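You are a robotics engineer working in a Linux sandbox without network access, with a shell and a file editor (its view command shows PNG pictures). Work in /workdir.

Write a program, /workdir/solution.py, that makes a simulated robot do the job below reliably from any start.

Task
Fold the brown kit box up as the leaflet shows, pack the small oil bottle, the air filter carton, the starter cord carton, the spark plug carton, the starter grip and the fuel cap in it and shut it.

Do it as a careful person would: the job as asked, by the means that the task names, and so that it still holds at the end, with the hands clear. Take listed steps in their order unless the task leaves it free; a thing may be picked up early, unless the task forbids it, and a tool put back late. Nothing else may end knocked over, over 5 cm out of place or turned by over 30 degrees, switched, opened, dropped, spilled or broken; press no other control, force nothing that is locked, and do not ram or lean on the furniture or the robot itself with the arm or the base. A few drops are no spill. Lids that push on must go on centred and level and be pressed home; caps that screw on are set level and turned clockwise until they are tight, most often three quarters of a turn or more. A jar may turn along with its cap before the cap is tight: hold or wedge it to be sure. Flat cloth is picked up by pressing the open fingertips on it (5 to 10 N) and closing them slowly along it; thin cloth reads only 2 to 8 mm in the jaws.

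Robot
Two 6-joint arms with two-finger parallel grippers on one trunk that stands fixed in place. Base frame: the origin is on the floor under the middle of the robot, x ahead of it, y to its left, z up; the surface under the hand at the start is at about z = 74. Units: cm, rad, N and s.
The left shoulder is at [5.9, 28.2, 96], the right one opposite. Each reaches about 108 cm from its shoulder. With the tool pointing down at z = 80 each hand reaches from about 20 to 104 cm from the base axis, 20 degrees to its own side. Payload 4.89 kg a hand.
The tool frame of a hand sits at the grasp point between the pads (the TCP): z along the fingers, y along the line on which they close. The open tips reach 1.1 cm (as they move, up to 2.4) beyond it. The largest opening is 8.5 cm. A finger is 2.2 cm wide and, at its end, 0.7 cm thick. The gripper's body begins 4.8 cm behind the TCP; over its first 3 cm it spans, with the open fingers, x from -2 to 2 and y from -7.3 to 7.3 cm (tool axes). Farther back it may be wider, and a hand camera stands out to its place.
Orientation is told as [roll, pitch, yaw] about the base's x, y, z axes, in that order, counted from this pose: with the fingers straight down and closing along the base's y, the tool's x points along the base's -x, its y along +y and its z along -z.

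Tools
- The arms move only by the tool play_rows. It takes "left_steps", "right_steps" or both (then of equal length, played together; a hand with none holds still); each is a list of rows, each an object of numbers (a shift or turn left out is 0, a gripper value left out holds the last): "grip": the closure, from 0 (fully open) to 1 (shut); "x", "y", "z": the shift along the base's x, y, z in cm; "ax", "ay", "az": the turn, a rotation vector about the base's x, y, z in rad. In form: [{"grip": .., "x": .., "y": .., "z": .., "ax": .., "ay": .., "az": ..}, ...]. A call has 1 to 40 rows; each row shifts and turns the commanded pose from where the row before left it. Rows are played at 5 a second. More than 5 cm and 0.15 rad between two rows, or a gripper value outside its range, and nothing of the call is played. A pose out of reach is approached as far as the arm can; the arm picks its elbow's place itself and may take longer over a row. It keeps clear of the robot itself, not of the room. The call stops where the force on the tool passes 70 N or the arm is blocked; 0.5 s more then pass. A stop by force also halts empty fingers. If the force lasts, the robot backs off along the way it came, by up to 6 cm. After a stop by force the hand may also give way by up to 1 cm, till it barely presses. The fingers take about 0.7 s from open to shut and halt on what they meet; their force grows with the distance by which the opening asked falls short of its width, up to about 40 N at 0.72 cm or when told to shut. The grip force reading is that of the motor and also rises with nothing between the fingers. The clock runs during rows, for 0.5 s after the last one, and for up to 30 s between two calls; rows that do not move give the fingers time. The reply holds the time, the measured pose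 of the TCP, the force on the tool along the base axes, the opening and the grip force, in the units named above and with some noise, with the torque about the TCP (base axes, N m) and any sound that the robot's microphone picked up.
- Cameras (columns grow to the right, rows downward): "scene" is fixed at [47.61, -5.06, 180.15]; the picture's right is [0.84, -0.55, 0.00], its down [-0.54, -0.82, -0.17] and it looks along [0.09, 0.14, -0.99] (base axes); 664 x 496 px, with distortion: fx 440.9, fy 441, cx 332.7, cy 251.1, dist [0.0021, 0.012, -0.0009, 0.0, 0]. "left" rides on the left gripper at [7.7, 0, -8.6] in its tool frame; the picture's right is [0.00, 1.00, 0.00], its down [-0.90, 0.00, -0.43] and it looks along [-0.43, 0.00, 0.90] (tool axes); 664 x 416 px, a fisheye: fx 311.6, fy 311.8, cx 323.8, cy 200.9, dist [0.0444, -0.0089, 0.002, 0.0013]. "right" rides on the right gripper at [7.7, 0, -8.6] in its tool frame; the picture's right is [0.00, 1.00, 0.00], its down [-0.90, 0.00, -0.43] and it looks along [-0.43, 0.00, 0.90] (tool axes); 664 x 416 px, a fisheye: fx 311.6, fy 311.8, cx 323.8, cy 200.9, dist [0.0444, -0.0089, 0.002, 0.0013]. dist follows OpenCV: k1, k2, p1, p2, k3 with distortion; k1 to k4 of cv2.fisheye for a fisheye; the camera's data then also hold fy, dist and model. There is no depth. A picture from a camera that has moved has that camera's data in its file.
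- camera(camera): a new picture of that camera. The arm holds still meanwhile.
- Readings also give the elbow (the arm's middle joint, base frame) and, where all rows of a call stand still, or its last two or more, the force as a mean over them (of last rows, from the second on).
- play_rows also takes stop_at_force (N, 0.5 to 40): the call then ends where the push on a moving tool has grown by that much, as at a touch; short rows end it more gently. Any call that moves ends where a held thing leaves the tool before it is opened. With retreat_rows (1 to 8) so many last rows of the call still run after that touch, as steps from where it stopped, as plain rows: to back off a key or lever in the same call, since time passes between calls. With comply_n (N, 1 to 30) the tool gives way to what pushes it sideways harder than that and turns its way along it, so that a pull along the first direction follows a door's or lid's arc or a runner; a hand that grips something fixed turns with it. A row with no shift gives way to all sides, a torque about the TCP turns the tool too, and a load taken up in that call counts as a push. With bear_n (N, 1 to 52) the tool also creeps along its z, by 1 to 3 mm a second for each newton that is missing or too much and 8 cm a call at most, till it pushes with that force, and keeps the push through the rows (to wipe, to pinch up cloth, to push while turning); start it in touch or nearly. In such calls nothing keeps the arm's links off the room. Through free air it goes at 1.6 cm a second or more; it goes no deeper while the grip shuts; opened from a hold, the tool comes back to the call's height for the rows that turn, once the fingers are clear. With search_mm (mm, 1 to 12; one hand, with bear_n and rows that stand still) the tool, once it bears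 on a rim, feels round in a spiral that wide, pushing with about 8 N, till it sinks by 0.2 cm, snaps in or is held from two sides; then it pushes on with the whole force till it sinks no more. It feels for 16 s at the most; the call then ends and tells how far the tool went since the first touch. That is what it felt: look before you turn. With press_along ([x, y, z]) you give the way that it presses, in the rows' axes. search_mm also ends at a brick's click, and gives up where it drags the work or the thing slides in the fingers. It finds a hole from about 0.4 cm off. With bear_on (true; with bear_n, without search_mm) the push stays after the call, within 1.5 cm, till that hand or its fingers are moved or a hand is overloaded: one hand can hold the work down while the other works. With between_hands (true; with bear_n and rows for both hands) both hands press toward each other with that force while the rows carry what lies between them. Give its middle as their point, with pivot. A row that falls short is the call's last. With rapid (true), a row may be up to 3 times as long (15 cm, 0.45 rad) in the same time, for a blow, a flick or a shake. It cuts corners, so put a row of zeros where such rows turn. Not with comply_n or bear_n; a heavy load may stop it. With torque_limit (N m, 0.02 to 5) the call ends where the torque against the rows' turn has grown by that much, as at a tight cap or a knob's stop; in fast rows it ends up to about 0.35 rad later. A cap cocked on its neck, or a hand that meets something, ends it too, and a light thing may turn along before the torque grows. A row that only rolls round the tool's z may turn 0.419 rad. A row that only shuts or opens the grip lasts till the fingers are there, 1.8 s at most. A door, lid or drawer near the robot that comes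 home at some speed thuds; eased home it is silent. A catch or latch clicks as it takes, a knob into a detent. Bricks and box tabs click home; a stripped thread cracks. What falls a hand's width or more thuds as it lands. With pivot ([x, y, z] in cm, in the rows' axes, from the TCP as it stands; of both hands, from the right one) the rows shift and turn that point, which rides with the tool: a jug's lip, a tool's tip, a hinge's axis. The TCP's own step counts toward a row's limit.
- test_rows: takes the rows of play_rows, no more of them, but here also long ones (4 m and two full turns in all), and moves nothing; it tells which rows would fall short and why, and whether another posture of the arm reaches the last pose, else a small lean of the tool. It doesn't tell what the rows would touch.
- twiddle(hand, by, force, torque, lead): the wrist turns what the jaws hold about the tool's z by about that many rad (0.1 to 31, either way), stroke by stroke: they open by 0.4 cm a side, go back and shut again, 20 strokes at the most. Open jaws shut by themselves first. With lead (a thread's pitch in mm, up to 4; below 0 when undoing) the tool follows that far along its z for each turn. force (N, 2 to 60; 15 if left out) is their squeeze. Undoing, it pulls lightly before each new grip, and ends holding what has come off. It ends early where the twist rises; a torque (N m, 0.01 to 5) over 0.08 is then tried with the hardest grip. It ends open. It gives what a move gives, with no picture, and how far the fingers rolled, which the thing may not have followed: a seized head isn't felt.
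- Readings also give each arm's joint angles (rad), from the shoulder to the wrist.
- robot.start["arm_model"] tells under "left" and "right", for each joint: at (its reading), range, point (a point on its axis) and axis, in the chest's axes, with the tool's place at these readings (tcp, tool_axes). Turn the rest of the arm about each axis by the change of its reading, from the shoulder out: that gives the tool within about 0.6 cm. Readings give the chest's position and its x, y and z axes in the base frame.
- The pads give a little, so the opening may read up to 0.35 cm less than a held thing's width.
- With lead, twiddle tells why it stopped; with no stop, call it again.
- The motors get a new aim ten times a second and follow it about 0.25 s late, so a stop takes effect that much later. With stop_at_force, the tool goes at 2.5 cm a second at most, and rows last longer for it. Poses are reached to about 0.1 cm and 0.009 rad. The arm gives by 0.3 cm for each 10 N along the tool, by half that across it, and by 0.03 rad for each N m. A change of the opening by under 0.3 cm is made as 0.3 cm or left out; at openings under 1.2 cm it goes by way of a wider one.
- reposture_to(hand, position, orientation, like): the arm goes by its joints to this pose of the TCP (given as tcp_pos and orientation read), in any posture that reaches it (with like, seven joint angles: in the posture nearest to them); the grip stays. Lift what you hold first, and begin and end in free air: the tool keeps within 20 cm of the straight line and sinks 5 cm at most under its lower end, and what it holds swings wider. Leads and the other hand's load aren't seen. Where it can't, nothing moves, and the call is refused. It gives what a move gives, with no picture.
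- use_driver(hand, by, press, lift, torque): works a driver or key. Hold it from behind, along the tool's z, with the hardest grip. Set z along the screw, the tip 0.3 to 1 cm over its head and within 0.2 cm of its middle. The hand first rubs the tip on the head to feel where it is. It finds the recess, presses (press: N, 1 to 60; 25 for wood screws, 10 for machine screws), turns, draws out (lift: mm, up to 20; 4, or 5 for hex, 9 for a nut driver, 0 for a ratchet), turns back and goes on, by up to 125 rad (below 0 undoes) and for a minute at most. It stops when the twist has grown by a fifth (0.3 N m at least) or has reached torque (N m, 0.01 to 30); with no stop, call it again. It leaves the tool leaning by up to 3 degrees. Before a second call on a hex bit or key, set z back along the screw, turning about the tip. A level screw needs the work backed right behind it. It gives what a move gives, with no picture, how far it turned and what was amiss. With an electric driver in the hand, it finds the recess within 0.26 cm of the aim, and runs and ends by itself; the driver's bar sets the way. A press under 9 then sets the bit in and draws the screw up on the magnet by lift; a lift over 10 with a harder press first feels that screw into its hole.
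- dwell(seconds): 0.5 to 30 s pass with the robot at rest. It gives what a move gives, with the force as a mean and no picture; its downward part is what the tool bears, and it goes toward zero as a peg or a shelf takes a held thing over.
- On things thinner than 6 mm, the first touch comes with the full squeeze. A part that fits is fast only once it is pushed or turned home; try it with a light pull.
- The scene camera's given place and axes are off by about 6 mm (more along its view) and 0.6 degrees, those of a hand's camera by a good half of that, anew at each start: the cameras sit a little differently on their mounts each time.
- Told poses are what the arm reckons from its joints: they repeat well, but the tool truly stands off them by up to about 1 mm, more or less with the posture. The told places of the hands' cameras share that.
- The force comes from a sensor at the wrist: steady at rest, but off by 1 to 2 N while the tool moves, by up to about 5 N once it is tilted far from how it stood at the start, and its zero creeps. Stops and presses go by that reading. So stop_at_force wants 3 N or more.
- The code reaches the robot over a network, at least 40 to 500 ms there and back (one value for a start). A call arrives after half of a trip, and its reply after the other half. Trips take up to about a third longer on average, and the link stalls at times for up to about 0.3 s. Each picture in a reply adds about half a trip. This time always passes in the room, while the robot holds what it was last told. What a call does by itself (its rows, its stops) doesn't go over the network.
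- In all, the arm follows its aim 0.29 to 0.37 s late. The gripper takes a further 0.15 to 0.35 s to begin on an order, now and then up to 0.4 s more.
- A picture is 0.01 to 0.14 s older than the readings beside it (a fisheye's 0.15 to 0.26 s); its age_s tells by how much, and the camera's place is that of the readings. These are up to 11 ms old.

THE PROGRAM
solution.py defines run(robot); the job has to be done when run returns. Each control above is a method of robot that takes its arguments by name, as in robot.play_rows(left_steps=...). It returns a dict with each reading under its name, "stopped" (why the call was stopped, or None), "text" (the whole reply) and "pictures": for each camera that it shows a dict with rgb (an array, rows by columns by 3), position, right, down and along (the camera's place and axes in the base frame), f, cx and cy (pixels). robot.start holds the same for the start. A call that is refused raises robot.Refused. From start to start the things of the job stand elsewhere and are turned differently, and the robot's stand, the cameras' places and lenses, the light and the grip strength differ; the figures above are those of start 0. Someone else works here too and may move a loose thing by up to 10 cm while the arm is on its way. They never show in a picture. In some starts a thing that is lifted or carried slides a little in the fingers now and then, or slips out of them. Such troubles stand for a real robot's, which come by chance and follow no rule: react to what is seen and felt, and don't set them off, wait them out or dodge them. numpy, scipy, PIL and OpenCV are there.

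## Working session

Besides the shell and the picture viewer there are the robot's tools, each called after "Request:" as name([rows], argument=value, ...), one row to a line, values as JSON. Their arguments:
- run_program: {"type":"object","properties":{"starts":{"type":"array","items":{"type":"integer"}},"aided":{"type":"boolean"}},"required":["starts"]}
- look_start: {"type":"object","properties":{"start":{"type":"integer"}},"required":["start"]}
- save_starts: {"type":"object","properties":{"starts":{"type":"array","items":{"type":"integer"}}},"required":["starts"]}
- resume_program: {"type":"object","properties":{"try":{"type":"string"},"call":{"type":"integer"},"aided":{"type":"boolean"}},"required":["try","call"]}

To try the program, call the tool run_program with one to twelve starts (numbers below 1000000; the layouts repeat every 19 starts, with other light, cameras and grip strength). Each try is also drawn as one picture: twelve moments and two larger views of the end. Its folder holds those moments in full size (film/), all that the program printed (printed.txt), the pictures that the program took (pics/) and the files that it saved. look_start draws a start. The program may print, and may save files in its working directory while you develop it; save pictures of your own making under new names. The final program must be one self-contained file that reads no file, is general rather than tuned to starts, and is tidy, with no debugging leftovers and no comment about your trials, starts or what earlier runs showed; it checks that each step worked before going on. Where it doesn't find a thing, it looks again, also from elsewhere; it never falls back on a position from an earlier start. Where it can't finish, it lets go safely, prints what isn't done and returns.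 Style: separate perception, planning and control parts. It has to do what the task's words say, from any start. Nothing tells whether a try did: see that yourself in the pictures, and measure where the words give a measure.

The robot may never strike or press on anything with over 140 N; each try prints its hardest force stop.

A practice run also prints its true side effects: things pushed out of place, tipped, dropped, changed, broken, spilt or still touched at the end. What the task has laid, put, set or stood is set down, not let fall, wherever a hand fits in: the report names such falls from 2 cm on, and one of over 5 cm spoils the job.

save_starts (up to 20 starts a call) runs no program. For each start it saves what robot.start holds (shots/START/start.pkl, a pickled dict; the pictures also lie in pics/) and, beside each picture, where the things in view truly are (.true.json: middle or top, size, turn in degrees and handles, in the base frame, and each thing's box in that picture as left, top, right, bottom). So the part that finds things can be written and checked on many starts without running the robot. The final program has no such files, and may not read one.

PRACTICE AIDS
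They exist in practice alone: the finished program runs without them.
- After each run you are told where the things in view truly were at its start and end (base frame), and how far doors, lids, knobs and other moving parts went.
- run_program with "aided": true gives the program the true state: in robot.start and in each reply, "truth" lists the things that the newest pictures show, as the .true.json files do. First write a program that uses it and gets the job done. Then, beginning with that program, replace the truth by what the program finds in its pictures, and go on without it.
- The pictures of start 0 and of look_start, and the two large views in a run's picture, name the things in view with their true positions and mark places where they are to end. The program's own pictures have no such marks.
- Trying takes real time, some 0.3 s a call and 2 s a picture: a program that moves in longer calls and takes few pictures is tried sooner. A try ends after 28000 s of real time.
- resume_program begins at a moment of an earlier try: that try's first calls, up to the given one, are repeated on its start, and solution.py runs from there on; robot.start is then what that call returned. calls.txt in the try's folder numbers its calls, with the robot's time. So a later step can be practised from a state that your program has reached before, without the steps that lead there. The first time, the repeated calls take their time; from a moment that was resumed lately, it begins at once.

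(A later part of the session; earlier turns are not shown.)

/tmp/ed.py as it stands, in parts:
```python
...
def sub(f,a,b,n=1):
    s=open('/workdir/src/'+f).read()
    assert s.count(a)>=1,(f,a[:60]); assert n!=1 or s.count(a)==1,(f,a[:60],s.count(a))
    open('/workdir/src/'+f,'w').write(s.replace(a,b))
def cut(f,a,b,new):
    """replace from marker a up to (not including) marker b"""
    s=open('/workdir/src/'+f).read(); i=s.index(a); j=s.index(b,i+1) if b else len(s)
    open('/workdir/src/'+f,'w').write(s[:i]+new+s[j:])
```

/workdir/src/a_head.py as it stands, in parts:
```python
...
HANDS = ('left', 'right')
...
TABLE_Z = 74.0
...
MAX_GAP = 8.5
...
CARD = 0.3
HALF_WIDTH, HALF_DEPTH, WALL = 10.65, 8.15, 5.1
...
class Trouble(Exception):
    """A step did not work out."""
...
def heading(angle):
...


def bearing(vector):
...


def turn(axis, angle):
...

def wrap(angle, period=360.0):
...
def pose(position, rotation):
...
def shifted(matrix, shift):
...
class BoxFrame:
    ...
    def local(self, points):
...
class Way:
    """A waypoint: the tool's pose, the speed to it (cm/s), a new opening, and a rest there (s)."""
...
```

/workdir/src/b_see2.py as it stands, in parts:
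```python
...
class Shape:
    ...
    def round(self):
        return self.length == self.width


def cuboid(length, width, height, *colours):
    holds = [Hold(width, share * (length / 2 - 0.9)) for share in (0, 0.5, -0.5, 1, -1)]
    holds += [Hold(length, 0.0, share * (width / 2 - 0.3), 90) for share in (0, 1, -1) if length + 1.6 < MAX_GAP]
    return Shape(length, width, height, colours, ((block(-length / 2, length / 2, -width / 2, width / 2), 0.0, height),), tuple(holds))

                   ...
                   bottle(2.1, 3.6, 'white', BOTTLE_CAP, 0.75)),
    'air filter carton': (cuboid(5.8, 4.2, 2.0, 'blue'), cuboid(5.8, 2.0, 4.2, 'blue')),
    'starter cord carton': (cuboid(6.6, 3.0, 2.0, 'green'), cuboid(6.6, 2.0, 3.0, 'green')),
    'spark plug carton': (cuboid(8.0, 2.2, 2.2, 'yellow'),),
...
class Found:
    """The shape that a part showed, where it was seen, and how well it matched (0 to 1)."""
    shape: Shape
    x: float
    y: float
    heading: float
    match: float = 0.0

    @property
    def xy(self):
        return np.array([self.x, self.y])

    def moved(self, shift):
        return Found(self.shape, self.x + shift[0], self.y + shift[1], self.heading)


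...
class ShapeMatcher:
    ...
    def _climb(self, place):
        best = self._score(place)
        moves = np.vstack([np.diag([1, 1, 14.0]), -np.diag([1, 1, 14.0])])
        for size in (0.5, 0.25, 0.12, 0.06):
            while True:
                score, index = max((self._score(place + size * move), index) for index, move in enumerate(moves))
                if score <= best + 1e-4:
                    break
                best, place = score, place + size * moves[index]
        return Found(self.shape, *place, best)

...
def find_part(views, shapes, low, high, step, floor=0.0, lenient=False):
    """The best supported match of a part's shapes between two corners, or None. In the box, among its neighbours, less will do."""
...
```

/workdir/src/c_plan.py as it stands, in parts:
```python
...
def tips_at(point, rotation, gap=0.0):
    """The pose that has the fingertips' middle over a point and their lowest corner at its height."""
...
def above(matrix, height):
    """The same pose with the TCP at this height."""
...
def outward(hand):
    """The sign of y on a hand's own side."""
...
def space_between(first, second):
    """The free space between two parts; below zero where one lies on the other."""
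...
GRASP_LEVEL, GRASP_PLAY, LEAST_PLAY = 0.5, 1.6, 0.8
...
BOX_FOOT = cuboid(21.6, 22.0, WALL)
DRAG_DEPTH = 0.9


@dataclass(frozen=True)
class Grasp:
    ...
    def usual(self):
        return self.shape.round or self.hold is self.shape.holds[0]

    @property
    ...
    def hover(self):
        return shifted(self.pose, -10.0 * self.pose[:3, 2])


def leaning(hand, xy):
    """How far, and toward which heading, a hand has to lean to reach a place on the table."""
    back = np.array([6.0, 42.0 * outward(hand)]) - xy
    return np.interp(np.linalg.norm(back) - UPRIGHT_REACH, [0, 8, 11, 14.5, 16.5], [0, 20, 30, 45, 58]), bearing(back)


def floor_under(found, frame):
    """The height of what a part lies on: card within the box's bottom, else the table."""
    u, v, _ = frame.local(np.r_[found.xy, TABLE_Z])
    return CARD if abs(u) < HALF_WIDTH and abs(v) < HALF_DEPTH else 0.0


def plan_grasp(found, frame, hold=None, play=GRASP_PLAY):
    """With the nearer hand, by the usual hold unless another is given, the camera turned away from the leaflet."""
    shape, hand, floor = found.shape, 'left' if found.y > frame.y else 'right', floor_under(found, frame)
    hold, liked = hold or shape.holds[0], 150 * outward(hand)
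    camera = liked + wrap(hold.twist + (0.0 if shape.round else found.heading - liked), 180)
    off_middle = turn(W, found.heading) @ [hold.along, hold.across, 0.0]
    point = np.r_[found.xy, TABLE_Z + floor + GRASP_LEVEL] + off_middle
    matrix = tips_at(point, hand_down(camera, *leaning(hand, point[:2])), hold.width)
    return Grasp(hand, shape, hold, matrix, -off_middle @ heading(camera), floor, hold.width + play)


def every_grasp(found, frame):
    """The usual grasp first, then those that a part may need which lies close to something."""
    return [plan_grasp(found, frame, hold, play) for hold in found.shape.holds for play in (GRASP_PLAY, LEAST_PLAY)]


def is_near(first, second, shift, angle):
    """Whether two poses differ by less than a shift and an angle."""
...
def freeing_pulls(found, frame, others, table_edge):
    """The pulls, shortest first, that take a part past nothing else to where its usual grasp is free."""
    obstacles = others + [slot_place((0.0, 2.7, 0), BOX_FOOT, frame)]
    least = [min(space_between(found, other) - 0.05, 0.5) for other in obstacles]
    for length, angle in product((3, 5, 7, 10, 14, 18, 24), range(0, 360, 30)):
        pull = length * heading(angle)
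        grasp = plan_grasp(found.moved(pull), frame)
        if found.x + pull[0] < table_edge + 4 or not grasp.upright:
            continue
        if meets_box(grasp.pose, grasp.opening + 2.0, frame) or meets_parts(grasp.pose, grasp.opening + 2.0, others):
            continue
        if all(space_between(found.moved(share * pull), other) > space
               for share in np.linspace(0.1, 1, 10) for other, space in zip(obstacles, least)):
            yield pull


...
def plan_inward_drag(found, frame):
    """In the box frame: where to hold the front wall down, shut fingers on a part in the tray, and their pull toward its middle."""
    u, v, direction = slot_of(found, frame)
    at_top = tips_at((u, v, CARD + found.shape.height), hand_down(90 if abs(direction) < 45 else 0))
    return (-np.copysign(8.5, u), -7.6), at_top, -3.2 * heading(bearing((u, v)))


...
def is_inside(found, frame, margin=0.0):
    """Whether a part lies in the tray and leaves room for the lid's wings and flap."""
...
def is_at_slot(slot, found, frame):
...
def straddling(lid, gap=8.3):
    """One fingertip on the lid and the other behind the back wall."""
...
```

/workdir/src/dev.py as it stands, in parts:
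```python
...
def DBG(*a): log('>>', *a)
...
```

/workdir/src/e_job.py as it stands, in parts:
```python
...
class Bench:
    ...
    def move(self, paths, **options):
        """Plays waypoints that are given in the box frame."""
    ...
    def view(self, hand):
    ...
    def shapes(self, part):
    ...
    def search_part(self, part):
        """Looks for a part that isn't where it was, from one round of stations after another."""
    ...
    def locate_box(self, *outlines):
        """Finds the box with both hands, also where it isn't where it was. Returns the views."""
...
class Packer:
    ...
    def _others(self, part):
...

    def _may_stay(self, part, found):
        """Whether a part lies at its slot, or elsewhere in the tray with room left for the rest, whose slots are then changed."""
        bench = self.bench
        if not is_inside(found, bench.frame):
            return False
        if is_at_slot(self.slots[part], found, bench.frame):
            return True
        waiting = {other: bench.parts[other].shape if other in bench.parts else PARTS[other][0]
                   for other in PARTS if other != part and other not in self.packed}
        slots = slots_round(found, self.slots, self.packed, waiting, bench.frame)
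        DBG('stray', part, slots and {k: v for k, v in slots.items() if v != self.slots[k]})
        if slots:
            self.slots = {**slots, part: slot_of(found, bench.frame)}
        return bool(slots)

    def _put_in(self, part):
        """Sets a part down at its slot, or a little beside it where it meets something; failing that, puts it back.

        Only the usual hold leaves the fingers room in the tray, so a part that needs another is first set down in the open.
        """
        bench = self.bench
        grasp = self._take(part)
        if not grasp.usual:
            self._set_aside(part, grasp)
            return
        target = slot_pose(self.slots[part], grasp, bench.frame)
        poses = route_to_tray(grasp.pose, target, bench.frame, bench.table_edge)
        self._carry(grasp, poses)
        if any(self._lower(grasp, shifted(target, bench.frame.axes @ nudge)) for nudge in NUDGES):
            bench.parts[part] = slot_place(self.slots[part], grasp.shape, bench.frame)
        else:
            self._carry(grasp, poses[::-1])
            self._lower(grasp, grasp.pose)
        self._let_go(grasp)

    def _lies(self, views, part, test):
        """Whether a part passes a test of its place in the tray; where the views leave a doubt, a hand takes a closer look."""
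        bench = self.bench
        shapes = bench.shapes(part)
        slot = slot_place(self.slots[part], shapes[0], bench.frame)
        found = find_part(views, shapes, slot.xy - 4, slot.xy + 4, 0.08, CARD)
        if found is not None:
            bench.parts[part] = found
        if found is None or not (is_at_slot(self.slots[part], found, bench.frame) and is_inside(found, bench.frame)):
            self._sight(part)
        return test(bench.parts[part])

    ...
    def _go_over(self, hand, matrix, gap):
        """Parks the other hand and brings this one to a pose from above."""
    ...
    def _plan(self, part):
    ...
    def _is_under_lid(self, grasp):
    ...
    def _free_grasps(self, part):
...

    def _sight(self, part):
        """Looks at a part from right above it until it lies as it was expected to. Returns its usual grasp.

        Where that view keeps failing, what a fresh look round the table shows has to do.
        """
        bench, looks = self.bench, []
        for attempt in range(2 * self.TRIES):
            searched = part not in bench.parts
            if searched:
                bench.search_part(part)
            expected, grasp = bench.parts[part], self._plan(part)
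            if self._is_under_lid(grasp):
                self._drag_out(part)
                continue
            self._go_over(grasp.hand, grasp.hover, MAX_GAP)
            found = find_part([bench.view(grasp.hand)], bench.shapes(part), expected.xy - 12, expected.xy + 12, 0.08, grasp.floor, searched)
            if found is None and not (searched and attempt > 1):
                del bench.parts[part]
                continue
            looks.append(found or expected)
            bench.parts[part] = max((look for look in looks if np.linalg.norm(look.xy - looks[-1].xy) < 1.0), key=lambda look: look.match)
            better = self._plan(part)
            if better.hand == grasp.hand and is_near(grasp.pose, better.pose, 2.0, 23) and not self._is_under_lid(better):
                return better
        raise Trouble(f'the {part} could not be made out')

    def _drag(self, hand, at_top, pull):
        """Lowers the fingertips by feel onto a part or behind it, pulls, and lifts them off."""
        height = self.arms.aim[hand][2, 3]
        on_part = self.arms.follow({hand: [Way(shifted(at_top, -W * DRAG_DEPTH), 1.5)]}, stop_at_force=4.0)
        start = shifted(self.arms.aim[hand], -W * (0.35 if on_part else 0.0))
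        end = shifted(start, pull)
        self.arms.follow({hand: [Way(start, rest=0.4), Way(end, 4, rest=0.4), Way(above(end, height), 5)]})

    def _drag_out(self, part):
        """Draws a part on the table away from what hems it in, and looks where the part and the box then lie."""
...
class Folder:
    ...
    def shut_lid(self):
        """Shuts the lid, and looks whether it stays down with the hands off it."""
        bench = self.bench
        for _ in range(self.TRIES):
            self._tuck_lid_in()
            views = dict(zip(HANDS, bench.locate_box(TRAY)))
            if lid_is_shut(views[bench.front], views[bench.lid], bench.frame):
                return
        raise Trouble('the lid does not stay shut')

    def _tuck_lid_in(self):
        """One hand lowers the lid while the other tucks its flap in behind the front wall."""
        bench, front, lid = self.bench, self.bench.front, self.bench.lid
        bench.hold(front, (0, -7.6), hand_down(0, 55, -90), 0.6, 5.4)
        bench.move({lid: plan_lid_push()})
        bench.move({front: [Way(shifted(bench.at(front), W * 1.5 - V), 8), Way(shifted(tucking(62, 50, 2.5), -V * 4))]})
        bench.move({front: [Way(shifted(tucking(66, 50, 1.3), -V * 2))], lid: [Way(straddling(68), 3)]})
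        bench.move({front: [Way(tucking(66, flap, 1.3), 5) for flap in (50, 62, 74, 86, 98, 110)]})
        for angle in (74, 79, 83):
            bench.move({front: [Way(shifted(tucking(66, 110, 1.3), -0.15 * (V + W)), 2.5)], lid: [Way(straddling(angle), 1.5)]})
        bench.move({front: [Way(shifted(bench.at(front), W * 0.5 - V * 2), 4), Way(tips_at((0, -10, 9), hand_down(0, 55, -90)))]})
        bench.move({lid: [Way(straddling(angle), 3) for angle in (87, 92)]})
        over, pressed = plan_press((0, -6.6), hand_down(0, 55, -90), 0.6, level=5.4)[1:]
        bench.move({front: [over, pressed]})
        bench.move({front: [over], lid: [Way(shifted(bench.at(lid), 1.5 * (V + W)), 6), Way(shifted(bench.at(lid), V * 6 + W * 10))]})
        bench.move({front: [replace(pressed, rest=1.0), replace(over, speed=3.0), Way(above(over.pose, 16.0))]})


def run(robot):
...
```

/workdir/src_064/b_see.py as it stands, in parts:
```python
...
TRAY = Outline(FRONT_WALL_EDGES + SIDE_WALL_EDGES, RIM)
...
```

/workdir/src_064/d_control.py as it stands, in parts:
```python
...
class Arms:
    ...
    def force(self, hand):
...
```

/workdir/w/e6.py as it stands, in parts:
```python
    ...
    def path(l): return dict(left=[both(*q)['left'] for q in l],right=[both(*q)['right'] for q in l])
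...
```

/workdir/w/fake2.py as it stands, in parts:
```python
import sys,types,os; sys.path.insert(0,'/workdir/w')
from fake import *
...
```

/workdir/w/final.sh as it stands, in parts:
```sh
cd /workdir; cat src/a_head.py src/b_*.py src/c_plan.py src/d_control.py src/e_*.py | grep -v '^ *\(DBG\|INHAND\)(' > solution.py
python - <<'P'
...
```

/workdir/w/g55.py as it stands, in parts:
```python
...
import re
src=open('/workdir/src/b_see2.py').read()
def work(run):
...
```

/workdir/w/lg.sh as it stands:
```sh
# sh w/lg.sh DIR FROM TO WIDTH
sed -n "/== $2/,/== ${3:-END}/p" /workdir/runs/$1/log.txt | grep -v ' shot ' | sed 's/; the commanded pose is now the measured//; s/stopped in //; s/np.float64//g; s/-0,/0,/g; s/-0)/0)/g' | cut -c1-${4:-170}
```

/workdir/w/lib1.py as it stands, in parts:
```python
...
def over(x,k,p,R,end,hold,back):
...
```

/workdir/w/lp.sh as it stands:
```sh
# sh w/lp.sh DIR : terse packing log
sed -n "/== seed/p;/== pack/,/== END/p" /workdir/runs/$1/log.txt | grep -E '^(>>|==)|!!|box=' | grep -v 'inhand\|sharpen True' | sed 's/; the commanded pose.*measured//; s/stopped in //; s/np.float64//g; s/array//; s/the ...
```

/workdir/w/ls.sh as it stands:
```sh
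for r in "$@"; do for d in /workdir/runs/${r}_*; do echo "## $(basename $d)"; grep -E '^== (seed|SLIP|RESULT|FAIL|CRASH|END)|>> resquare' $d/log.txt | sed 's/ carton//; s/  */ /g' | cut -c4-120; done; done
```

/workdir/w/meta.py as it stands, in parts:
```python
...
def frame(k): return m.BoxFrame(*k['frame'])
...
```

Request:
resume_program(try="063_start75", call=113, aided=true)

```text
start 75: the program ran to its end; ended at 982 s after 331 calls; force stops 0; side effects: kit cord was dropped, not set down; kit cap was dropped, not set down; starter cord carton was let fall 5 cm into its place; fuel cap was let fall 8 cm into its place; picture: runs/073_start75/film.png
truly, at the start (base frame, cm): brown kit box middle [69.0, 6.2, 74.1], turned 175.0 degrees; small oil bottle middle [70.5, -35.7, 75.0], turned 114.0 degrees; brown kit box inside top [69.0, 6.0, 74.3], turned 175.0 degrees; air filter carton middle [70.9, 35.7, 75.0], turned 154.0 degrees; starter cord carton middle [59.3, 51.8, 75.0], turned -42.0 degrees; spark plug carton middle [89.4, 43.6, 75.1], turned 46.0 degrees; starter grip middle [87.1, -21.6, 74.9], turned -12.0 degrees; fuel cap middle [87.7, -34.8, 75.0], turned -120.0 degrees; brown kit box inner wall middle [70.3, 22.6, 74.1], turned to -0.0 degrees (shut 90.0, open 0.0); brown kit box wall top middle [70.1, 19.7, 74.1], turned to -0.0 degrees (shut 90.0, open 0.0); brown kit box lid flap middle [66.5, -24.4, 74.1], turned to 0.0 degrees (shut 90.0, open 0.0); brown kit box front wall middle [69.8, 16.9, 74.1], turned to -0.0 degrees (shut 90.0, open 0.0); brown kit box right front ear middle [56.7, 18.0, 74.1], turned to -0.0 degrees (shut 90.0, open 0.0); brown kit box lid middle [67.3, -14.7, 74.1], turned to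 0.0 degrees (shut 90.0, open 0.0); brown kit box left front ear middle [83.0, 15.8, 74.1], turned to -0.0 degrees (shut 90.0, open 0.0); brown kit box left lid wing middle [79.4, -16.0, 74.1], turned to 0.0 degrees (shut 90.0, open 0.0)
truly, at the end (base frame, cm): brown kit box middle [63.4, 6.3, 74.1], turned 179.0 degrees; small oil bottle middle [68.0, 3.3, 76.1], turned -1.0 degrees; brown kit box inside top [63.4, 6.2, 74.3], turned 179.0 degrees; air filter carton middle [57.3, 3.8, 75.3], turned 179.0 degrees; starter cord carton middle [65.0, 18.9, 77.3], turned 48.0 degrees; spark plug carton middle [61.9, 8.5, 75.4], turned -91.0 degrees; starter grip middle [57.5, 9.4, 75.2], turned 89.0 degrees; fuel cap middle [65.5, 8.5, 75.3], turned -53.0 degrees; brown kit box lid flap middle [63.0, -19.1, 87.6], turned to 48.9 degrees (shut 90.0, open 0.0); brown kit box lid middle [63.1, -12.4, 81.3], turned to -0.5 degrees (shut 90.0, open 0.0); brown kit box left lid wing middle [73.1, -11.8, 83.1], turned to 94.8 degrees (shut 90.0, open 0.0); brown kit box right lid wing middle [53.1, -11.4, 83.1], turned to 95.2 degrees (shut 90.0, open 0.0); brown kit box wall top middle [63.5, 14.2, 79.3], turned to 89.5 degrees (shut 90.0, open 0.0); brown kit box inner wall middle [63.5, 13.8, 76.8], turned to 89.7 degrees (shut 90.0, open 0.0); brown kit box front wall middle [63.5, 14.5, 76.7], turned to 89.4 degrees (shut 90.0, open 0.0); brown kit box back wall middle [63.2, -4.0, 75.6], turned to 34.2 degrees (shut 90.0, open 0.0)
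truly, parts that move: brown kit box inner wall turns from 90 (shut) to 0 (open) degrees: -0 at the start, -0 to 89.7 on the way, 89.7 at the end; brown kit box wall top turns from 90 (shut) to 0 (open) degrees: -0 at the start, -0 to 89.5 on the way, 89.5 at the end; brown kit box lid flap turns from 90 (shut) to 0 (open) degrees: 0 at the start, 0 to 48.9 on the way, 48.9 at the end; brown kit box front wall turns from 90 (shut) to 0 (open) degrees: -0 at the start, -0 to 89.4 on the way, 89.4 at the end; brown kit box right front ear turns from 90 (shut) to 0 (open) degrees: -0 at the start, -0 to 89.6 on the way, 89.6 at the end; brown kit box lid turns from 90 (shut) to 0 (open) degrees: 0 at the start, -0.5 to 0 on the way, -0.5 at the end; brown kit box left front ear turns from 90 (shut) to 0 (open) degrees: -0 at the start, -0 to 89.6 on the way, 89.6 at the end; brown kit box left lid wing turns from 90 (shut) to 0 (open) degrees: 0 at the start, 0 to 94.8 on the way, 94.8 at the end
Stopped because dev end. Not done: packing, shutting the lid.
```

Request:
resume_program(try="063_start79", call=114, aided=true)

```text
start 79: the program ran to its end; ended at 819 s after 248 calls; force stops 0; side effects: kit oil was dropped, not set down; small oil bottle was let fall 9 cm into its place; spark plug carton was let fall 5 cm into its place; picture: runs/074_start79/film.png
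truly, at the start (base frame, cm): brown kit box middle [63.8, 0.4, 74.1], turned 175.0 degrees; small oil bottle middle [67.3, -43.8, 75.0], turned -121.0 degrees; brown kit box inside top [63.8, 0.2, 74.3], turned 175.0 degrees; air filter carton middle [61.5, 29.9, 75.0], turned -140.0 degrees; starter cord carton middle [76.8, 22.8, 75.0], turned 122.0 degrees; spark plug carton middle [50.1, 30.6, 75.1], turned 68.0 degrees; starter grip middle [83.0, -34.8, 74.9], turned 67.0 degrees; fuel cap middle [51.3, -42.6, 75.0], turned -44.0 degrees; brown kit box lid flap middle [61.1, -30.2, 74.1], turned to 0.0 degrees (shut 90.0, open 0.0); brown kit box lid middle [61.9, -20.4, 74.1], turned to 0.0 degrees (shut 90.0, open 0.0); brown kit box right lid wing middle [49.8, -19.7, 74.1], turned to 0.0 degrees (shut 90.0, open 0.0); brown kit box inner wall middle [65.2, 16.8, 74.1], turned to -0.0 degrees (shut 90.0, open 0.0); brown kit box wall top middle [65.0, 14.0, 74.1], turned to -0.0 degrees (shut 90.0, open 0.0); brown kit box front wall middle [64.7, 11.1, 74.1], turned to -0.0 degrees (shut 90.0, open 0.0); brown kit box right front ear middle [51.6, 12.3, 74.1], turned to -0.0 degrees (shut 90.0, open 0.0); brown kit box left lid wing middle [74.0, -21.8, 74.1], turned to 0.0 degrees (shut 90.0, open 0.0)
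truly, at the end (base frame, cm): brown kit box middle [58.8, -0.4, 74.1], turned 179.0 degrees; brown kit box wall top middle [58.9, 7.5, 79.3], turned to 89.9 degrees (shut 90.0, open 0.0); brown kit box lid flap middle [58.9, 6.6, 78.7], turned to 91.0 degrees (shut 90.0, open 0.0); brown kit box lid middle [58.7, -1.2, 80.0], turned to 86.9 degrees (shut 90.0, open 0.0); brown kit box front wall middle [58.9, 7.8, 76.7], turned to 89.4 degrees (shut 90.0, open 0.0); brown kit box back wall middle [58.6, -8.7, 76.7], turned to 87.1 degrees (shut 90.0, open 0.0); brown kit box right lid wing middle [48.7, -0.5, 78.1], turned to 93.7 degrees (shut 90.0, open 0.0); brown kit box right side middle [48.1, -0.2, 76.7], turned to 89.2 degrees (shut 90.0, open 0.0); brown kit box left side middle [69.4, -0.6, 76.7], turned to 89.2 degrees (shut 90.0, open 0.0); box leaflet middle [96.9, 6.5, 87.3], turned -105.0 degrees
truly, parts that move: brown kit box lid flap turns from 90 (shut) to 0 (open) degrees: 0 at the start, 0 to 120.3 on the way, 91 at the end; brown kit box lid turns from 90 (shut) to 0 (open) degrees: 0 at the start, -0.4 to 87.4 on the way, 86.9 at the end; brown kit box right lid wing turns from 90 (shut) to 0 (open) degrees: 0 at the start, 0 to 94.6 on the way, 93.7 at the end; brown kit box inner wall turns from 90 (shut) to 0 (open) degrees: -0 at the start, -0 to 89.3 on the way, 89.3 at the end; brown kit box wall top turns from 90 (shut) to 0 (open) degrees: -0 at the start, -0 to 90.1 on the way, 89.9 at the end; brown kit box front wall turns from 90 (shut) to 0 (open) degrees: -0 at the start, -0 to 89.4 on the way, 89.4 at the end; brown kit box right front ear turns from 90 (shut) to 0 (open) degrees: -0 at the start, -0 to 89.6 on the way, 89.6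 at the end; brown kit box left lid wing turns from 90 (shut) to 0 (open) degrees: 0 at the start, 0 to 95.5 on the way, 94.6 at the end
The box is folded, packed and shut.
```

Request:
resume_program(try="063_start81", call=114, aided=true)

```text
start 81: the program ran to its end; ended at 822 s after 244 calls; force stops 0; side effects: kit cord was dropped, not set down; kit filter was dropped, not set down; kit grip was dropped, not set down; air filter carton was let fall 8 cm into its place; starter cord carton was let fall 7 cm into its place; starter grip was let fall 6 cm into its place; picture: runs/075_start81/film.png
truly, at the start (base frame, cm): brown kit box middle [54.6, 2.2, 74.1], turned 167.0 degrees; small oil bottle middle [42.4, -40.8, 75.0], turned -146.0 degrees; brown kit box inside top [54.6, 2.0, 74.3], turned 167.0 degrees; air filter carton middle [58.6, 30.6, 75.0], turned -59.0 degrees; starter cord carton middle [73.0, 26.2, 75.0], turned 52.0 degrees; spark plug carton middle [39.4, 35.7, 75.1], turned 80.0 degrees; starter grip middle [62.6, -35.5, 74.9], turned 147.0 degrees; fuel cap middle [71.4, -33.5, 75.0], turned 179.0 degrees; brown kit box left lid wing middle [61.6, -21.3, 74.1], turned to 0.0 degrees (shut 90.0, open 0.0); brown kit box inner wall middle [58.4, 18.2, 74.1], turned to -0.0 degrees (shut 90.0, open 0.0); brown kit box wall top middle [57.8, 15.4, 74.1], turned to -0.0 degrees (shut 90.0, open 0.0); brown kit box front wall middle [57.1, 12.6, 74.1], turned to -0.0 degrees (shut 90.0, open 0.0); brown kit box left back ear middle [65.0, -11.2, 74.1], turned to 0.0 degrees (shut 90.0, open 0.0); brown kit box lid flap middle [47.6, -27.7, 74.1], turned to 0.0 degrees (shut 90.0, open 0.0); brown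 kit box right front ear middle [44.3, 15.7, 74.1], turned to -0.0 degrees (shut 90.0, open 0.0); brown kit box left front ear middle [70.0, 9.6, 74.1], turned to -0.0 degrees (shut 90.0, open 0.0)
truly, at the end (base frame, cm): brown kit box middle [48.8, 2.0, 74.1], turned 179.0 degrees; brown kit box wall top middle [49.0, 9.9, 79.3], turned to 90.3 degrees (shut 90.0, open 0.0); brown kit box lid flap middle [49.0, 9.0, 78.5], turned to 90.6 degrees (shut 90.0, open 0.0); brown kit box lid middle [48.8, 1.2, 79.9], turned to 87.7 degrees (shut 90.0, open 0.0); brown kit box front wall middle [49.0, 10.2, 76.7], turned to 89.4 degrees (shut 90.0, open 0.0); brown kit box back wall middle [48.6, -6.3, 76.7], turned to 87.1 degrees (shut 90.0, open 0.0); brown kit box right lid wing middle [38.7, 2.0, 78.0], turned to 94.1 degrees (shut 90.0, open 0.0); brown kit box left side middle [59.5, 1.7, 76.7], turned to 89.2 degrees (shut 90.0, open 0.0); brown kit box right side middle [38.1, 2.3, 76.7], turned to 89.2 degrees (shut 90.0, open 0.0); box leaflet middle [85.3, -2.9, 87.3], turned -90.0 degrees
truly, parts that move: brown kit box left lid wing turns from 90 (shut) to 0 (open) degrees: 0 at the start, 0 to 166.3 on the way, 95.4 at the end; brown kit box inner wall turns from 90 (shut) to 0 (open) degrees: -0 at the start, -0 to 110.2 on the way, 88.9 at the end; brown kit box wall top turns from 90 (shut) to 0 (open) degrees: -0 at the start, -0 to 97.6 on the way, 90.3 at the end; brown kit box front wall turns from 90 (shut) to 0 (open) degrees: -0 at the start, -0.1 to 90.5 on the way, 89.4 at the end; brown kit box left back ear turns from 90 (shut) to 0 (open) degrees: 0 at the start, -62.7 to 158.4 on the way, 89.4 at the end; brown kit box lid flap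 turns from 90 (shut) to 0 (open) degrees: 0 at the start, 0 to 121.4 on the way, 90.6 at the end; brown kit box right front ear turns from 90 (shut) to 0 (open) degrees: -0 at the start, -51.2 to 158.1 on the way, 89.6 at the end; brown kit box left front ear turns from 90 (shut) to 0 (open) degrees: -0 at the start, -62.8 to 161.7 on the way, 89.6 at the end
The box is folded, packed and shut.
```

```bash
cd /workdir; sh w/ls.sh 072 073 074 075
```

```text
## 072_start70
seed 34816
SLIP oil bottle call 135 [-10.23 5.32 6.3 ] 0 0
RESULT oil bottle FAILED the oil bottle was not found 241 s [-11.96 5.16 4. ] 90
SLIP air filter call 247 [ 3.24 -2.53 1.3 ] -2 0
RESULT air filter ok 111 s [6.17 2.67 1.3 ] 0
SLIP starter cord call 295 [-6.76 0.94 1.3 ] 87 180
RESULT starter cord ok 111 s [-6.16 -3.04 1.3 ] 180
SLIP spark plug call 343 [ 0.63 -12.52 1.1 ] -63 0
RESULT spark plug ok 80 s [ 1.46 -2.15 1.4 ] 0
SLIP starter grip call 383 [-4.26 4.03 1.2 ] -77 0
RESULT starter grip ok 88 s [ 5.83 -3.1 1.2 ] 0
SLIP fuel cap call 423 [-5.54 -0.06 3.3 ] -12 0
RESULT fuel cap ok 114 s [-2.33 -1.98 1.3 ] 0
FAIL pack Trouble('dev end') lf=49 lid=-1 rlw=99 llw=97 wt=90 fw=89 iw=89 rfe=90 box=(51.3, 7.8, 74.1, -180.0, 0) bw=
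END t 1123 lf=49 lid=-1 rlw=99 llw=97 wt=90 fw=89 iw=89 rfe=90 box=(51.3, 7.8, 74.1, -180.0, 0) bw=34 rbe=89 lbe=90 l
## 073_start75
seed 21169
SLIP oil bottle call 124 [-16.01 10.04 1.8 ] -3 90
RESULT oil bottle ok 84 s [-4.61 2.92 2.1 ] 90
SLIP air filter call 164 [ 3.32 -4.13 1.3 ] -4 0
RESULT air filter ok 102 s [6.1 2.61 1.3 ] 0
SLIP starter cord call 215 [ -1.63 -13.23 3.3 ] -42 90
RESULT starter cord FAILED the starter cord carton could not be made out 130 s [ -1.62 -13.24 3.3 ] 90
SLIP spark plug call 286 [ -4.09 -14.49 1.1 ] -42 90
RESULT spark plug ok 140 s [ 1.58 -2.17 1.4 ] 90
SLIP starter grip call 362 [-16.3 6.98 0.9 ] 73 0
RESULT starter grip ok 124 s [ 5.99 -3.02 1.2 ] 0
SLIP fuel cap call 420 [-4.55 -0.73 1.3 ] 24 0
RESULT fuel cap ok 65 s [-2.03 -2.25 1.3 ] 0
FAIL pack Trouble('dev end') lf=49 rlw=95 llw=95 wt=90 iw=90 fw=89 bw=34 box=(63.4, 6.3, 74.1, 179.0, 0) rbe=88 lbe=8
END t 982 lf=49 rlw=95 llw=95 wt=90 iw=90 fw=89 bw=34 box=(63.4, 6.3, 74.1, 179.0, 0) rbe=88 lbe=88 rs=89 ls=89 lfe=9
## 074_start79
seed 1915
SLIP oil bottle call 125 [-5.34 3.33 1.3 ] 8 0
RESULT oil bottle ok 27 s [-5.34 3.29 1.3 ] 0
SLIP air filter call 137 [6.07 2.61 1.3 ] 1 0
RESULT air filter ok 28 s [6.02 2.62 1.3 ] 0
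SLIP starter cord call 159 [ -8.15 -15.14 1. ] -68 0
RESULT starter cord ok 89 s [-6.06 -3.08 1.3 ] 0
SLIP spark plug call 199 [ 2.45 -3.82 3.6 ] -90 38
RESULT spark plug ok 60 s [ 1.53 -3.36 1.4 ] 0
SLIP starter grip call 232 [-22.93 5.29 0.9 ] 82 0
RESULT starter grip ok 134 s [ 5.97 -3.28 1.2 ] 0
SLIP fuel cap call 296 [-13.3 5.67 1. ] -76 0
RESULT fuel cap ok 102 s [-1.86 -2.31 1.3 ] 0
END t 819 lf=91 lid=87 rlw=94 llw=95 wt=90 iw=89 fw=89 bw=87 box=(58.8, -0.4, 74.1, 179.0, 0) rbe=89 lbe=89 rs=89 ls=
## 075_start81
seed 45269
SLIP oil bottle call 125 [-16.21 6.87 1. ] -7 0
RESULT oil bottle ok 84 s [-4.61 3.08 1.3 ] 0
SLIP air filter call 165 [6.31 2.55 1.3 ] 0 0
RESULT air filter ok 25 s [6.28 2.5 1.3 ] 0
SLIP starter cord call 177 [-6.09 -2.81 1.3 ] -90 0
RESULT starter cord ok 28 s [-6.1 -2.75 1.3 ] 0
SLIP spark plug call 189 [ 5.5 -15.58 1.1 ] 88 0
RESULT spark plug ok 72 s [ 1.7 -2.27 1.4 ] 0
SLIP starter grip call 279 [-8.13 4.3 3.9 ] -88 90
RESULT starter grip ok 160 s [-8.16 4.28 3.9 ] 90
SLIP fuel cap call 307 [-22.97 -3.4 1. ] -75 0
RESULT fuel cap ok 78 s [-1.99 -2.39 1.3 ] 0
END t 822 lf=91 lid=88 rlw=94 llw=95 wt=90 fw=89 iw=89 rfe=90 box=(48.8, 2.0, 74.1, 179.0, 0) bw=87 rbe=89 lbe=89 rs=
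```

```bash
cd /workdir; sh w/lp.sh 072_start70 110 | sed -n '/SLIP oil/,/RESULT oil/p' | uniq | head -30; sh w/lp.sh 074_start79 110 | sed -n '/SLIP spark/,/RESULT spark/p' | uniq;  sh w/lp.sh 075_start81 110 | sed -n '/SLIP starter grip/,/RESULT starter grip/p' | uniq; grep -n -A22 'def lid_is_shut' src/b_see.py; grep -n -B1 -A12 'def card_share' src/b_see.py
```

```text
== SLIP oil bottle call 135 [-10.23 5.32 6.3 ] 0 0
>> find oil bottle#2 1.1,0.2,0/0.79 (([-10.26, 5.33, 6.3 ]), 0, 0)
>> find oil bottle NONE (([-10.26, 5.33, 6.3 ]), 0, 0)
>> grasps 6 (Hold(3.6, -0.7, 0.0, 0.0), 5.2)
#198 536s R(-12.6,1.8,5.4) F(-1,1,-0) g5.2/0 ls=92 box=(51.4, 7.8, 74.1, -179.0, 0)
#199 538s R(-12.6,1.8,2.8) F(-1,1,-1) g5.2/0 box=(51.3, 7.8, 74.1, -179.0, 0)
>> find oil bottle NONE (([-10.26, 5.23, 4. ]), 46, 90)
== RESULT oil bottle FAILED the oil bottle was not found 241 s [-11.96 5.16 4. ] 90
== SLIP spark plug call 199 [ 2.45 -3.82 3.6 ] -90 38
>> find spark plug 0.2,1.1,-1/0.70 (([ 2.47, -3.86, 3.6 ]), -90, 38)
>> find spark plug -0.0,0.0,0/0.65 (([ 2.47, -3.86, 3.6 ]), -90, 38)
>> find spark plug 0.1,-0.1,-2/0.67 (([ 2.47, -3.86, 3.6 ]), -90, 38)
>> grasps 8 (Hold(2.2, 0.0, 0.0, 0.0), 3.8)
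>> find spark plug -0.0,0.1,-3/0.78 (([ 1.53, -3.36, 1.4 ]), -90, 0)
>> find spark plug -0.1,-0.4,0/0.81 (([ 1.53, -3.36, 1.4 ]), -90, 0)
== RESULT spark plug ok 60 s [ 1.53 -3.36 1.4 ] 0
== SLIP starter grip call 279 [-8.13 4.3 3.9 ] -88 90
>> find starter grip NONE (([-8.16, 4.28, 3.9 ]), -88, 90)
>> find starter grip#1 0.0,1.0,1/0.77 (([-8.16, 4.28, 3.9 ]), -88, 90)
>> find starter grip#1 -0.1,0.9,1/0.85 (([-8.16, 4.28, 3.9 ]), -88, 90)
>> stray starter grip {}
== RESULT starter grip ok 160 s [-8.16 4.28 3.9 ] 90
258:def lid_is_shut(front_view, lid_view, frame):
259-    """Whether, seen from either end, the box ends at the far wall's rim, with no lid standing over it."""
260-    return min(support([front_view], frame, BACK_WALL, 0.6), support([lid_view], frame, FRONT_WALL, 0.6)) > 0.45
261-
262-
263-def ear_is_open(view, frame, su, sv):
264-    """Whether card shows where an ear stands that is in line with its side wall or bent outward."""
265-    length, height = np.meshgrid(np.arange(1.0, 4.6, 0.25), np.arange(1.0, 4.3, 0.4))
266-    faces = [np.dstack([su * (HALF_WIDTH + 0.1 + length * sind(angle)), sv * (EAR_V + length * cosd(angle)), height])
267-             for angle in range(-10, 60, 5)]
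268-    return max(card_share(view, frame, face) for face in faces) > 0.85
230-
231:def card_share(view, frame, points):
232-    """The share of a 2-D array of points in the box frame, as far as they are in sight, at which the view shows card."""
233-    warmth, seen = view.sample(view.warmth, frame.points(points))
234-    return np.sum(seen & (warmth > view.camera.card_warmth)) / max(seen.sum(), 0.2 * seen.size)
235-
236-
237-def lies_open(view, frame, low, high, su=1):
238-    """Whether a panel still covers the patch of table between two corners that it covers when it is flat."""
239-    return card_share(view, frame, level_grid(low, high, 0.2, CARD - TABLE_Z) * [su, 1, 1]) > 0.7
240-
241-
242-def side_is_open(view, frame, su):
243-    return lies_open(view, frame, (13.5, 0.0), (15.3, 7.0), su)
```

```bash
cd /workdir; for r in 074_start79 075_start81 071_start79 067_start121; do echo $r; sh w/lg.sh $r shut_lid END 130 | tail -9 | head -7; done; for d in runs/063_* runs/053_*; do sh w/lg.sh $(basename $d) shut_lid END 200 | grep '^#' | tail -4 | head -1 | cut -c1-60; done
```

```text
074_start79
#354  806s L(-0.0,-12.0,11.0) F(-2,3,-1) g0.0/30 R(-0.0,5.0,5.8) F(0,2,2) g8.3/2 
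#355  807s R(-0.0,4.7,5.5) F(3,3,13) g8.5/7 lid=86 lf=92 lbe=89 rbe=89
#356  809s L(-0.1,-9.2,7.7) F(-3,-10,18) g0.0/30 lf=91 lid=87 bw=87 box=(58.8, 0.3, 74.1, 179.0, 0)
#357  810s L(0.0,-8.6,7.9) F(-2,2,0) g0.0/30 R(0.0,8.1,10.0) F(0,0,-1) g8.2/0 !! row 4 (right hand): the held thing left the tool 
#358  811s L(0.0,-8.6,8.0) F(-2,2,0) g0.0/30 R(0.0,10.7,14.9) F(1,0,0) g8.2/0 llw=95 rlw=94
#359  815s L(0.0,-8.6,16.0) F(-2,1,-1) g0.0/30 box=(58.8, -0.4, 74.1, 179.0, 0)
#360  819s L(0.0,-9.0,28.0) F(1,1,0) g8.5/0 R(-0.0,19.5,28.1) F(0,-1,-1) g8.5/0 
075_start81
#350  809s L(0.0,-12.0,11.1) F(3,1,-2) g0.0/26 lid=83 bw=88 lf=94 lbe=90 rbe=90
#351  810s R(-0.1,4.8,5.4) F(0,3,2) g8.5/2 !! row 2 (right hand): the held thing left the tool  lid=87 lf=92
#352  811s L(0.1,-12.0,11.0) F(3,1,-3) g0.0/26 R(-0.1,4.7,5.4) F(0,4,9) g8.5/3 bw=89
#353  813s L(-0.0,-8.7,7.4) F(5,-4,20) g0.0/26 lf=90 lid=89 bw=88
#354  814s L(-0.0,-8.6,8.0) F(3,-1,0) g0.0/26 R(0.0,10.7,14.8) F(-1,0,-2) g8.3/0 wt=90 bw=87
#355  818s L(-0.0,-8.6,16.0) F(3,0,-3) g0.0/26 lf=91 lid=88 rbe=89 lbe=89 box=(48.8, 2.0, 74.1, 179.0, 0)
#356  822s L(-0.0,-8.9,28.0) F(1,1,-1) g8.5/0 R(0.0,19.5,28.0) F(-1,0,-1) g8.3/0 llw=95
071_start79
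#371  844s L(0.0,-9.7,8.7) F(0,2,0) g0.0/32 !! row 4 (right hand): the held thing left the tool  lf=92 lid=83 bw=87
#372  846s L(-0.0,-12.0,11.0) F(-1,1,-1) g0.0/32 R(-0.0,5.0,5.8) F(0,1,2) g8.4/1 lf=93
#373  847s R(0.1,4.7,5.0) F(0,1,3) g8.4/1 bw=90 lid=90 rbe=90 lbe=90 lf=90
#374  848s L(0.0,-8.6,7.2) F(1,2,13) g0.0/31 fw=90
#375  850s L(-0.0,-8.6,8.0) F(-2,2,0) g0.0/32 R(0.0,10.7,14.9) F(0,-1,0) g8.3/0 fw=89
#376  853s L(0.0,-8.6,16.0) F(-1,1,0) g0.0/32 
#377  857s L(-0.0,-8.9,28.1) F(-1,1,0) g8.5/0 R(-0.1,19.4,28.0) F(0,-1,0) g8.3/0 
067_start121
#259  636s L(-0.0,-10.6,9.5) F(1,-1,-2) g0.0/36 !! row 6 (right hand): the held thing left the tool  bw=89 lid=81 lf=95 lbe=90 rbe
#260  638s L(0.0,-12.0,11.1) F(0,-1,-4) g0.0/36 R(-0.1,4.9,5.8) F(-1,3,2) g8.3/1 bw=90 lid=82
#261  639s R(0.0,4.7,5.1) F(-2,2,3) g8.3/1 lid=90 lf=90
#262  640s L(0.0,-8.6,7.2) F(4,0,12) g0.0/36 lid=91 fw=90 lf=89
#263  642s L(0.0,-8.6,8.0) F(0,-1,-3) g0.0/36 R(-0.0,10.7,14.9) F(0,1,-1) g8.2/0 
#264  645s L(0.0,-8.6,16.0) F(1,-1,-3) g0.0/35 fw=89
#265  649s L(-0.0,-9.0,28.0) F(1,0,0) g8.5/0 R(0.0,19.5,28.0) F(0,0,-1) g8.5/0 
#320  769s L(-0.0,-8.6,7.3) F(7,-2,15) g0.0/22 lf=90 lid=90 
#257  699s L(0.0,-8.6,7.3) F(4,-3,12) g0.0/32 bw=89 lid=92 f
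#290  708s L(-0.0,-8.6,7.3) F(2,-6,14) g0.0/24 fw=90
#232  608s L(0.0,-8.7,7.3) F(3,-2,17) g0.0/12 bw=88 lid=94 f
#231  582s L(-0.0,-8.6,7.2) F(1,1,14) g0.0/26 lid=91 fw=90
#257  696s L(0.1,-8.6,7.2) F(3,-2,18) g0.0/21 lid=91 fw=90
#221  571s L(-0.0,-8.6,7.2) F(5,0,15) g0.0/24 fw=90
#237  630s R(-0.0,-8.6,7.3) F(3,-1,14) g0.0/24 wt=91 fw=90
#268  631s L(0.0,-8.6,7.3) F(4,-1,14) g0.0/26 lid=91 fw=90
#245  625s L(-0.0,-8.6,7.3) F(6,-2,17) g0.0/25 wt=91 fw=90
#294  694s L(0.0,-8.6,7.3) F(4,2,14) g0.0/28 fw=90
#255  692s L(-0.0,-8.6,7.3) F(3,1,16) g0.0/16 fw=90
#308  738s L(-0.1,4.7,5.1) F(0,2,2) g8.3/1 bw=90 lid=91 lf=8
#227  576s R(-0.0,4.7,5.0) F(1,0,3) g8.4/1 bw=90 lid=90 lbe=
#227  619s R(-0.0,4.7,5.0) F(0,1,2) g8.4/1 bw=90 lid=90 lbe=
#263  661s R(-0.0,4.7,5.0) F(-1,2,2) g8.3/1 bw=90 lid=90 lf=
#223  628s R(0.0,4.8,5.1) F(1,2,3) g8.3/0 bw=90 lid=91 lf=89
#230  584s L(-0.0,4.7,5.0) F(0,0,2) g8.3/0 bw=90 lid=91 lf=8
#251  646s R(-0.0,4.8,5.0) F(0,2,4) g8.4/1 bw=90 lid=90 lf=9
#243  600s R(-0.0,4.8,5.1) F(0,1,3) g8.3/1 bw=90 lid=90 lf=9
#279  693s R(-0.0,4.7,5.0) F(0,1,3) g8.3/1 bw=90 lid=91 lf=9
#259  710s R(-0.0,4.7,5.0) F(1,1,1) g8.3/1 bw=90 lid=90 lf=9
#257  668s R(-0.0,4.7,5.0) F(0,1,2) g8.3/0 bw=90 lid=91 lf=9
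#232  631s R(-0.0,4.8,5.1) F(-1,3,2) g8.3/1 bw=90 lid=90 rbe
```

```bash
cd /workdir; cp -r src src_075; python - <<'P'
import sys; sys.path.insert(0,'/workdir/w')
from ed import *
# perception
sub('b_see2.py','''        return self.length == self.width

''','''        return self.length == self.width

    @property
    def on_end(self):
        return self.height > WALL

''')
sub('b_see2.py',"cuboid(5.8, 2.0, 4.2, 'blue')),","cuboid(5.8, 2.0, 4.2, 'blue'), cuboid(4.2, 2.0, 5.8, 'blue')),")
sub('b_see2.py',"cuboid(6.6, 2.0, 3.0, 'green')),","cuboid(6.6, 2.0, 3.0, 'green'), cuboid(3.0, 2.0, 6.6, 'green')),")
sub('b_see2.py','''    """The shape that a part showed, where it was seen, and how well it matched (0 to 1)."""''','''    """The shape that a part showed, where it was seen, how well it matched (0 to 1), and on what level it was taken to lie."""''')
sub('b_see2.py','''    match: float = 0.0

    @property
    def xy''','''    match: float = 0.0
    floor: float = 0.0

    @property
    def xy''')
sub('b_see2.py',"return Found(self.shape, *place, best)","return Found(self.shape, *place, best, self.floor)")
# planning
sub('c_plan.py',"DRAG_DEPTH = 0.9\n","DRAG_DEPTH = 0.9\nON_PART, ON_WALL = 2.4, 5.4\n")
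sub('c_plan.py','''        return self.shape.round or self.hold is self.shape.holds[0]
''','''        return self.floor <= CARD and (self.shape.round or self.hold is self.shape.holds[0])
''')
sub('c_plan.py','''        return shifted(self.pose, -10.0 * self.pose[:3, 2])
''','''        return shifted(self.pose, -10.0 * self.pose[:3, 2])

    @property
    def second_hover(self):
        """Higher, and with the camera on another side of the part."""
        camera = bearing(self.pose[:, 0])
        angle = np.copysign(75, wrap(150 * outward(self.hand) - camera))
        return pose(self.hover[:3, 3] + 6.0 * W, turn(self.pose[:3, 2], -angle) @ self.pose[:3, :3])
''')
cut('c_plan.py','def floor_under','def plan_grasp','''def beyond_walls(found, frame):
    """How far a part's middle lies outside the box's bottom."""
    u, v, _ = frame.local(np.r_[found.xy, TABLE_Z])
    return max(abs(u) - HALF_WIDTH, abs(v) - HALF_DEPTH)


def floor_under(found, frame):
    """The height of what a part lies on: a wall or another part if it was seen so, else the box's bottom or the table."""
    return found.floor if found.floor > CARD else CARD if beyond_walls(found, frame) < 0 else 0.0


def is_borne(found, others, frame):
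    """Whether there is anything at the level on which a part seems to lie."""
    if found.floor == ON_WALL:
        return abs(beyond_walls(found, frame)) < 3.0
    return found.floor != ON_PART or any(space_between(found, other) < -0.3 for other in others)


''')
sub('c_plan.py','''    return [plan_grasp(found, frame, hold, play) for hold in found.shape.holds for play in (GRASP_PLAY, LEAST_PLAY)]
''','''    holds = () if found.shape.on_end else found.shape.holds
    return [plan_grasp(found, frame, hold, play) for hold in holds for play in (GRASP_PLAY, LEAST_PLAY)]
''')
sub('c_plan.py','''"""The usual grasp first, then those that a part may need which lies close to something."""''','''"""The usual grasp first, then those that a part may need which lies close to something. One on end has to be tipped first."""''')
sub('c_plan.py',"(3, 5, 7, 10, 14, 18, 24)","(4, 6, 8, 11, 14, 18, 24)")
sub('c_plan.py',"at_top = tips_at((u, v, CARD + found.shape.height),","at_top = tips_at((u, v, floor_under(found, frame) + found.shape.height),")
sub('c_plan.py',"-3.2 * heading(bearing((u, v)))","-3.6 * heading(bearing((u, v)))")
# control
cut('e_job.py','    def _may_stay','        waiting = {','''    def _may_stay(self, part, found):
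        """Whether a part lies at its slot, or else where no fingers get round it and the rest find room, whose slots are then changed."""
        bench = self.bench
        if found.floor > CARD or found.shape.on_end or not is_inside(found, bench.frame, self._margin(part)):
            return False
        if is_at_slot(self.slots[part], found, bench.frame):
            return True
        if self._free_grasps(part) or any(space_between(found, other) < -0.5 for other in self._others(part)):
            return False
''')
sub('e_job.py','''    def _put_in(self, part):''','''    def _margin(self, part):
        """A part that has fallen may have been gripped askew, so its place has to be the clearer."""
        return 0.45 if part in self.bench.fallen else 0.0

    def _put_in(self, part):''')
sub('e_job.py','''        Only the usual hold leaves the fingers room in the tray, so a part that needs another is first set down in the open.
''','''        Only the usual hold on a level part leaves room in the tray, so a part that is held otherwise is first set down in the open.
''')
sub('e_job.py','''        if not grasp.usual:
''','''        if not grasp.usual or grasp.floor and bench.parts[part].match < 0.85:
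''')
sub('e_job.py','''        if found is None or not (is_at_slot(self.slots[part], found, bench.frame) and is_inside(found, bench.frame)):
            self._sight(part)
''','''        if found is None or part in bench.fallen and part not in self.packed or not (
                is_at_slot(self.slots[part], found, bench.frame) and is_inside(found, bench.frame)):
            self._sight(part)
''')
cut('e_job.py','    def _sight','    def _drag(','''    def _look_at(self, part, grasp, lenient):
        """The part as a hand sees it from above, or None. After a fall it may lie on other things, and one view would not tell."""
        bench, middle = self.bench, self.bench.parts[part].xy
        fallen, views = part in bench.fallen, []
        for matrix in (grasp.second_hover, grasp.hover)[0 if fallen else 1:]:
            self._go_over(grasp.hand, matrix, MAX_GAP)
            views.append(bench.view(grasp.hand))
        floors = [min(grasp.floor, CARD)]
        if fallen and bench.lid_raised and beyond_walls(bench.parts[part], bench.frame) < 8.0:
            floors += [ON_PART, ON_WALL]
        matches = [find_part(views, bench.shapes(part), middle - 12, middle + 12, 0.08, floor, lenient) for floor in floors]
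        matches = [found for found in matches if found and is_borne(found, self._others(part), bench.frame)]
        return max(matches, key=lambda found: found.match - found.shape.fair - 0.005 * found.floor, default=None)

    def _sight(self, part):
        """Looks at a part from right above it until it lies as it was expected to. Returns its usual grasp."""
        bench = self.bench
        for attempt in range(2 * self.TRIES):
            searched = part not in bench.parts
            if searched:
                bench.search_part(part)
            grasp = self._plan(part)
            if self._is_under_lid(grasp):
                self._drag_out(part)
                continue
            found = self._look_at(part, grasp, searched)
            if found is None:
                del bench.parts[part]
                continue
            bench.parts[part] = found
            better = self._plan(part)
            same_way = better.hand == grasp.hand and is_near(above(grasp.pose, better.pose[2, 3]), better.pose, 2.0, 23)
            if (same_way or attempt >= self.TRIES) and not self._is_under_lid(better):
                if better.hand != grasp.hand:
                    self._go_over(better.hand, better.hover, MAX_GAP)
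                return better
        raise Trouble(f'the {part} could not be made out')

''')
sub('e_job.py','''        """Shuts the lid, and looks whether it stays down with the hands off it."""
        bench = self.bench
        for _ in range(self.TRIES):
            self._tuck_lid_in()
            views = dict(zip(HANDS, bench.locate_box(TRAY)))
            if lid_is_shut''','''        """Shuts the lid, and looks whether it stays down with the hands off it."""
        bench = self.bench
        for _ in range(self.TRIES):
            went_home = self._tuck_lid_in()
            views = dict(zip(HANDS, bench.locate_box(TRAY)))
            if went_home and lid_is_shut''')
sub('e_job.py','''        """One hand lowers the lid while the other tucks its flap in behind the front wall."""''','''        """One hand lowers the lid while the other tucks its flap in behind the front wall. Tells whether nothing held it up."""''')
sub('e_job.py','''        bench.move({lid: [Way(straddling(angle), 3) for angle in (87, 92)]})
''','''        free = self.arms.force(lid)
        bench.move({lid: [Way(straddling(angle), 3) for angle in (87, 92)]})
        went_home = (self.arms.force(lid) - free)[2] < 6.0
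        DBG('home', self.arms.force(lid) - free)
''')
sub('e_job.py','''Way(above(over.pose, 16.0))]})
''','''Way(above(over.pose, 16.0))]})
        return went_home
''')
P
grep -n "def _lies" -A14 src/e_job.py; grep -n "def _grip(" -A14 src/e_job.py
```

```text
293:    def _lies(self, views, part, test):
294-        """Whether a part passes a test of its place in the tray; where the views leave a doubt, a hand takes a closer look."""
295-        bench = self.bench
296-        shapes = bench.shapes(part)
297-        slot = slot_place(self.slots[part], shapes[0], bench.frame)
298-        found = find_part(views, shapes, slot.xy - 4, slot.xy + 4, 0.08, CARD)
299-        if found is not None:
300-            bench.parts[part] = found
301-        if found is None or part in bench.fallen and part not in self.packed or not (
302-                is_at_slot(self.slots[part], found, bench.frame) and is_inside(found, bench.frame)):
303-            self._sight(part)
304-        return test(bench.parts[part])
305-
306-    def _set_aside(self, part, grasp):
307-        """Puts a gripped part down at the nearest free spot on the table."""
439:    def _grip(self, grasp):
440-        """Tells whether the fingers got down beside the part and closed on it; if not, the hand goes back up."""
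441-        hand, width, over = grasp.hand, grasp.hold.width, shifted(grasp.pose, W * (grasp.shape.height + 0.5 + 2.0 * bool(grasp.floor)))
442-        self.arms.follow({hand: [Way(above(over, self.arms.aim[hand][2, 3]), gap=grasp.opening, rest=0.4), Way(over, 12)]})
443-        if not self.arms.follow({hand: [Way(grasp.pose, 2.5)]}, stop_at_force=5.0):
444-            self.arms.follow({hand: [Way(grasp.pose, gap=width - 0.7, rest=1.0)]})
445-            if abs(self.arms.gap(hand) - width + 0.1) < 0.35:
446-                self.holding = grasp
447-                return True
448-        wider = max(self.arms.gap(hand), width + LEAST_PLAY)
449-        self.arms.follow({hand: [Way(self.arms.aim[hand], gap=wider, rest=0.6), Way(grasp.hover, 10)]})
450-        return False
451-
452-    def _carry(self, grasp, poses):
453-        self.arms.follow({grasp.hand: [Way(matrix, 14.0) for matrix in poses]}, carrying=True)
```

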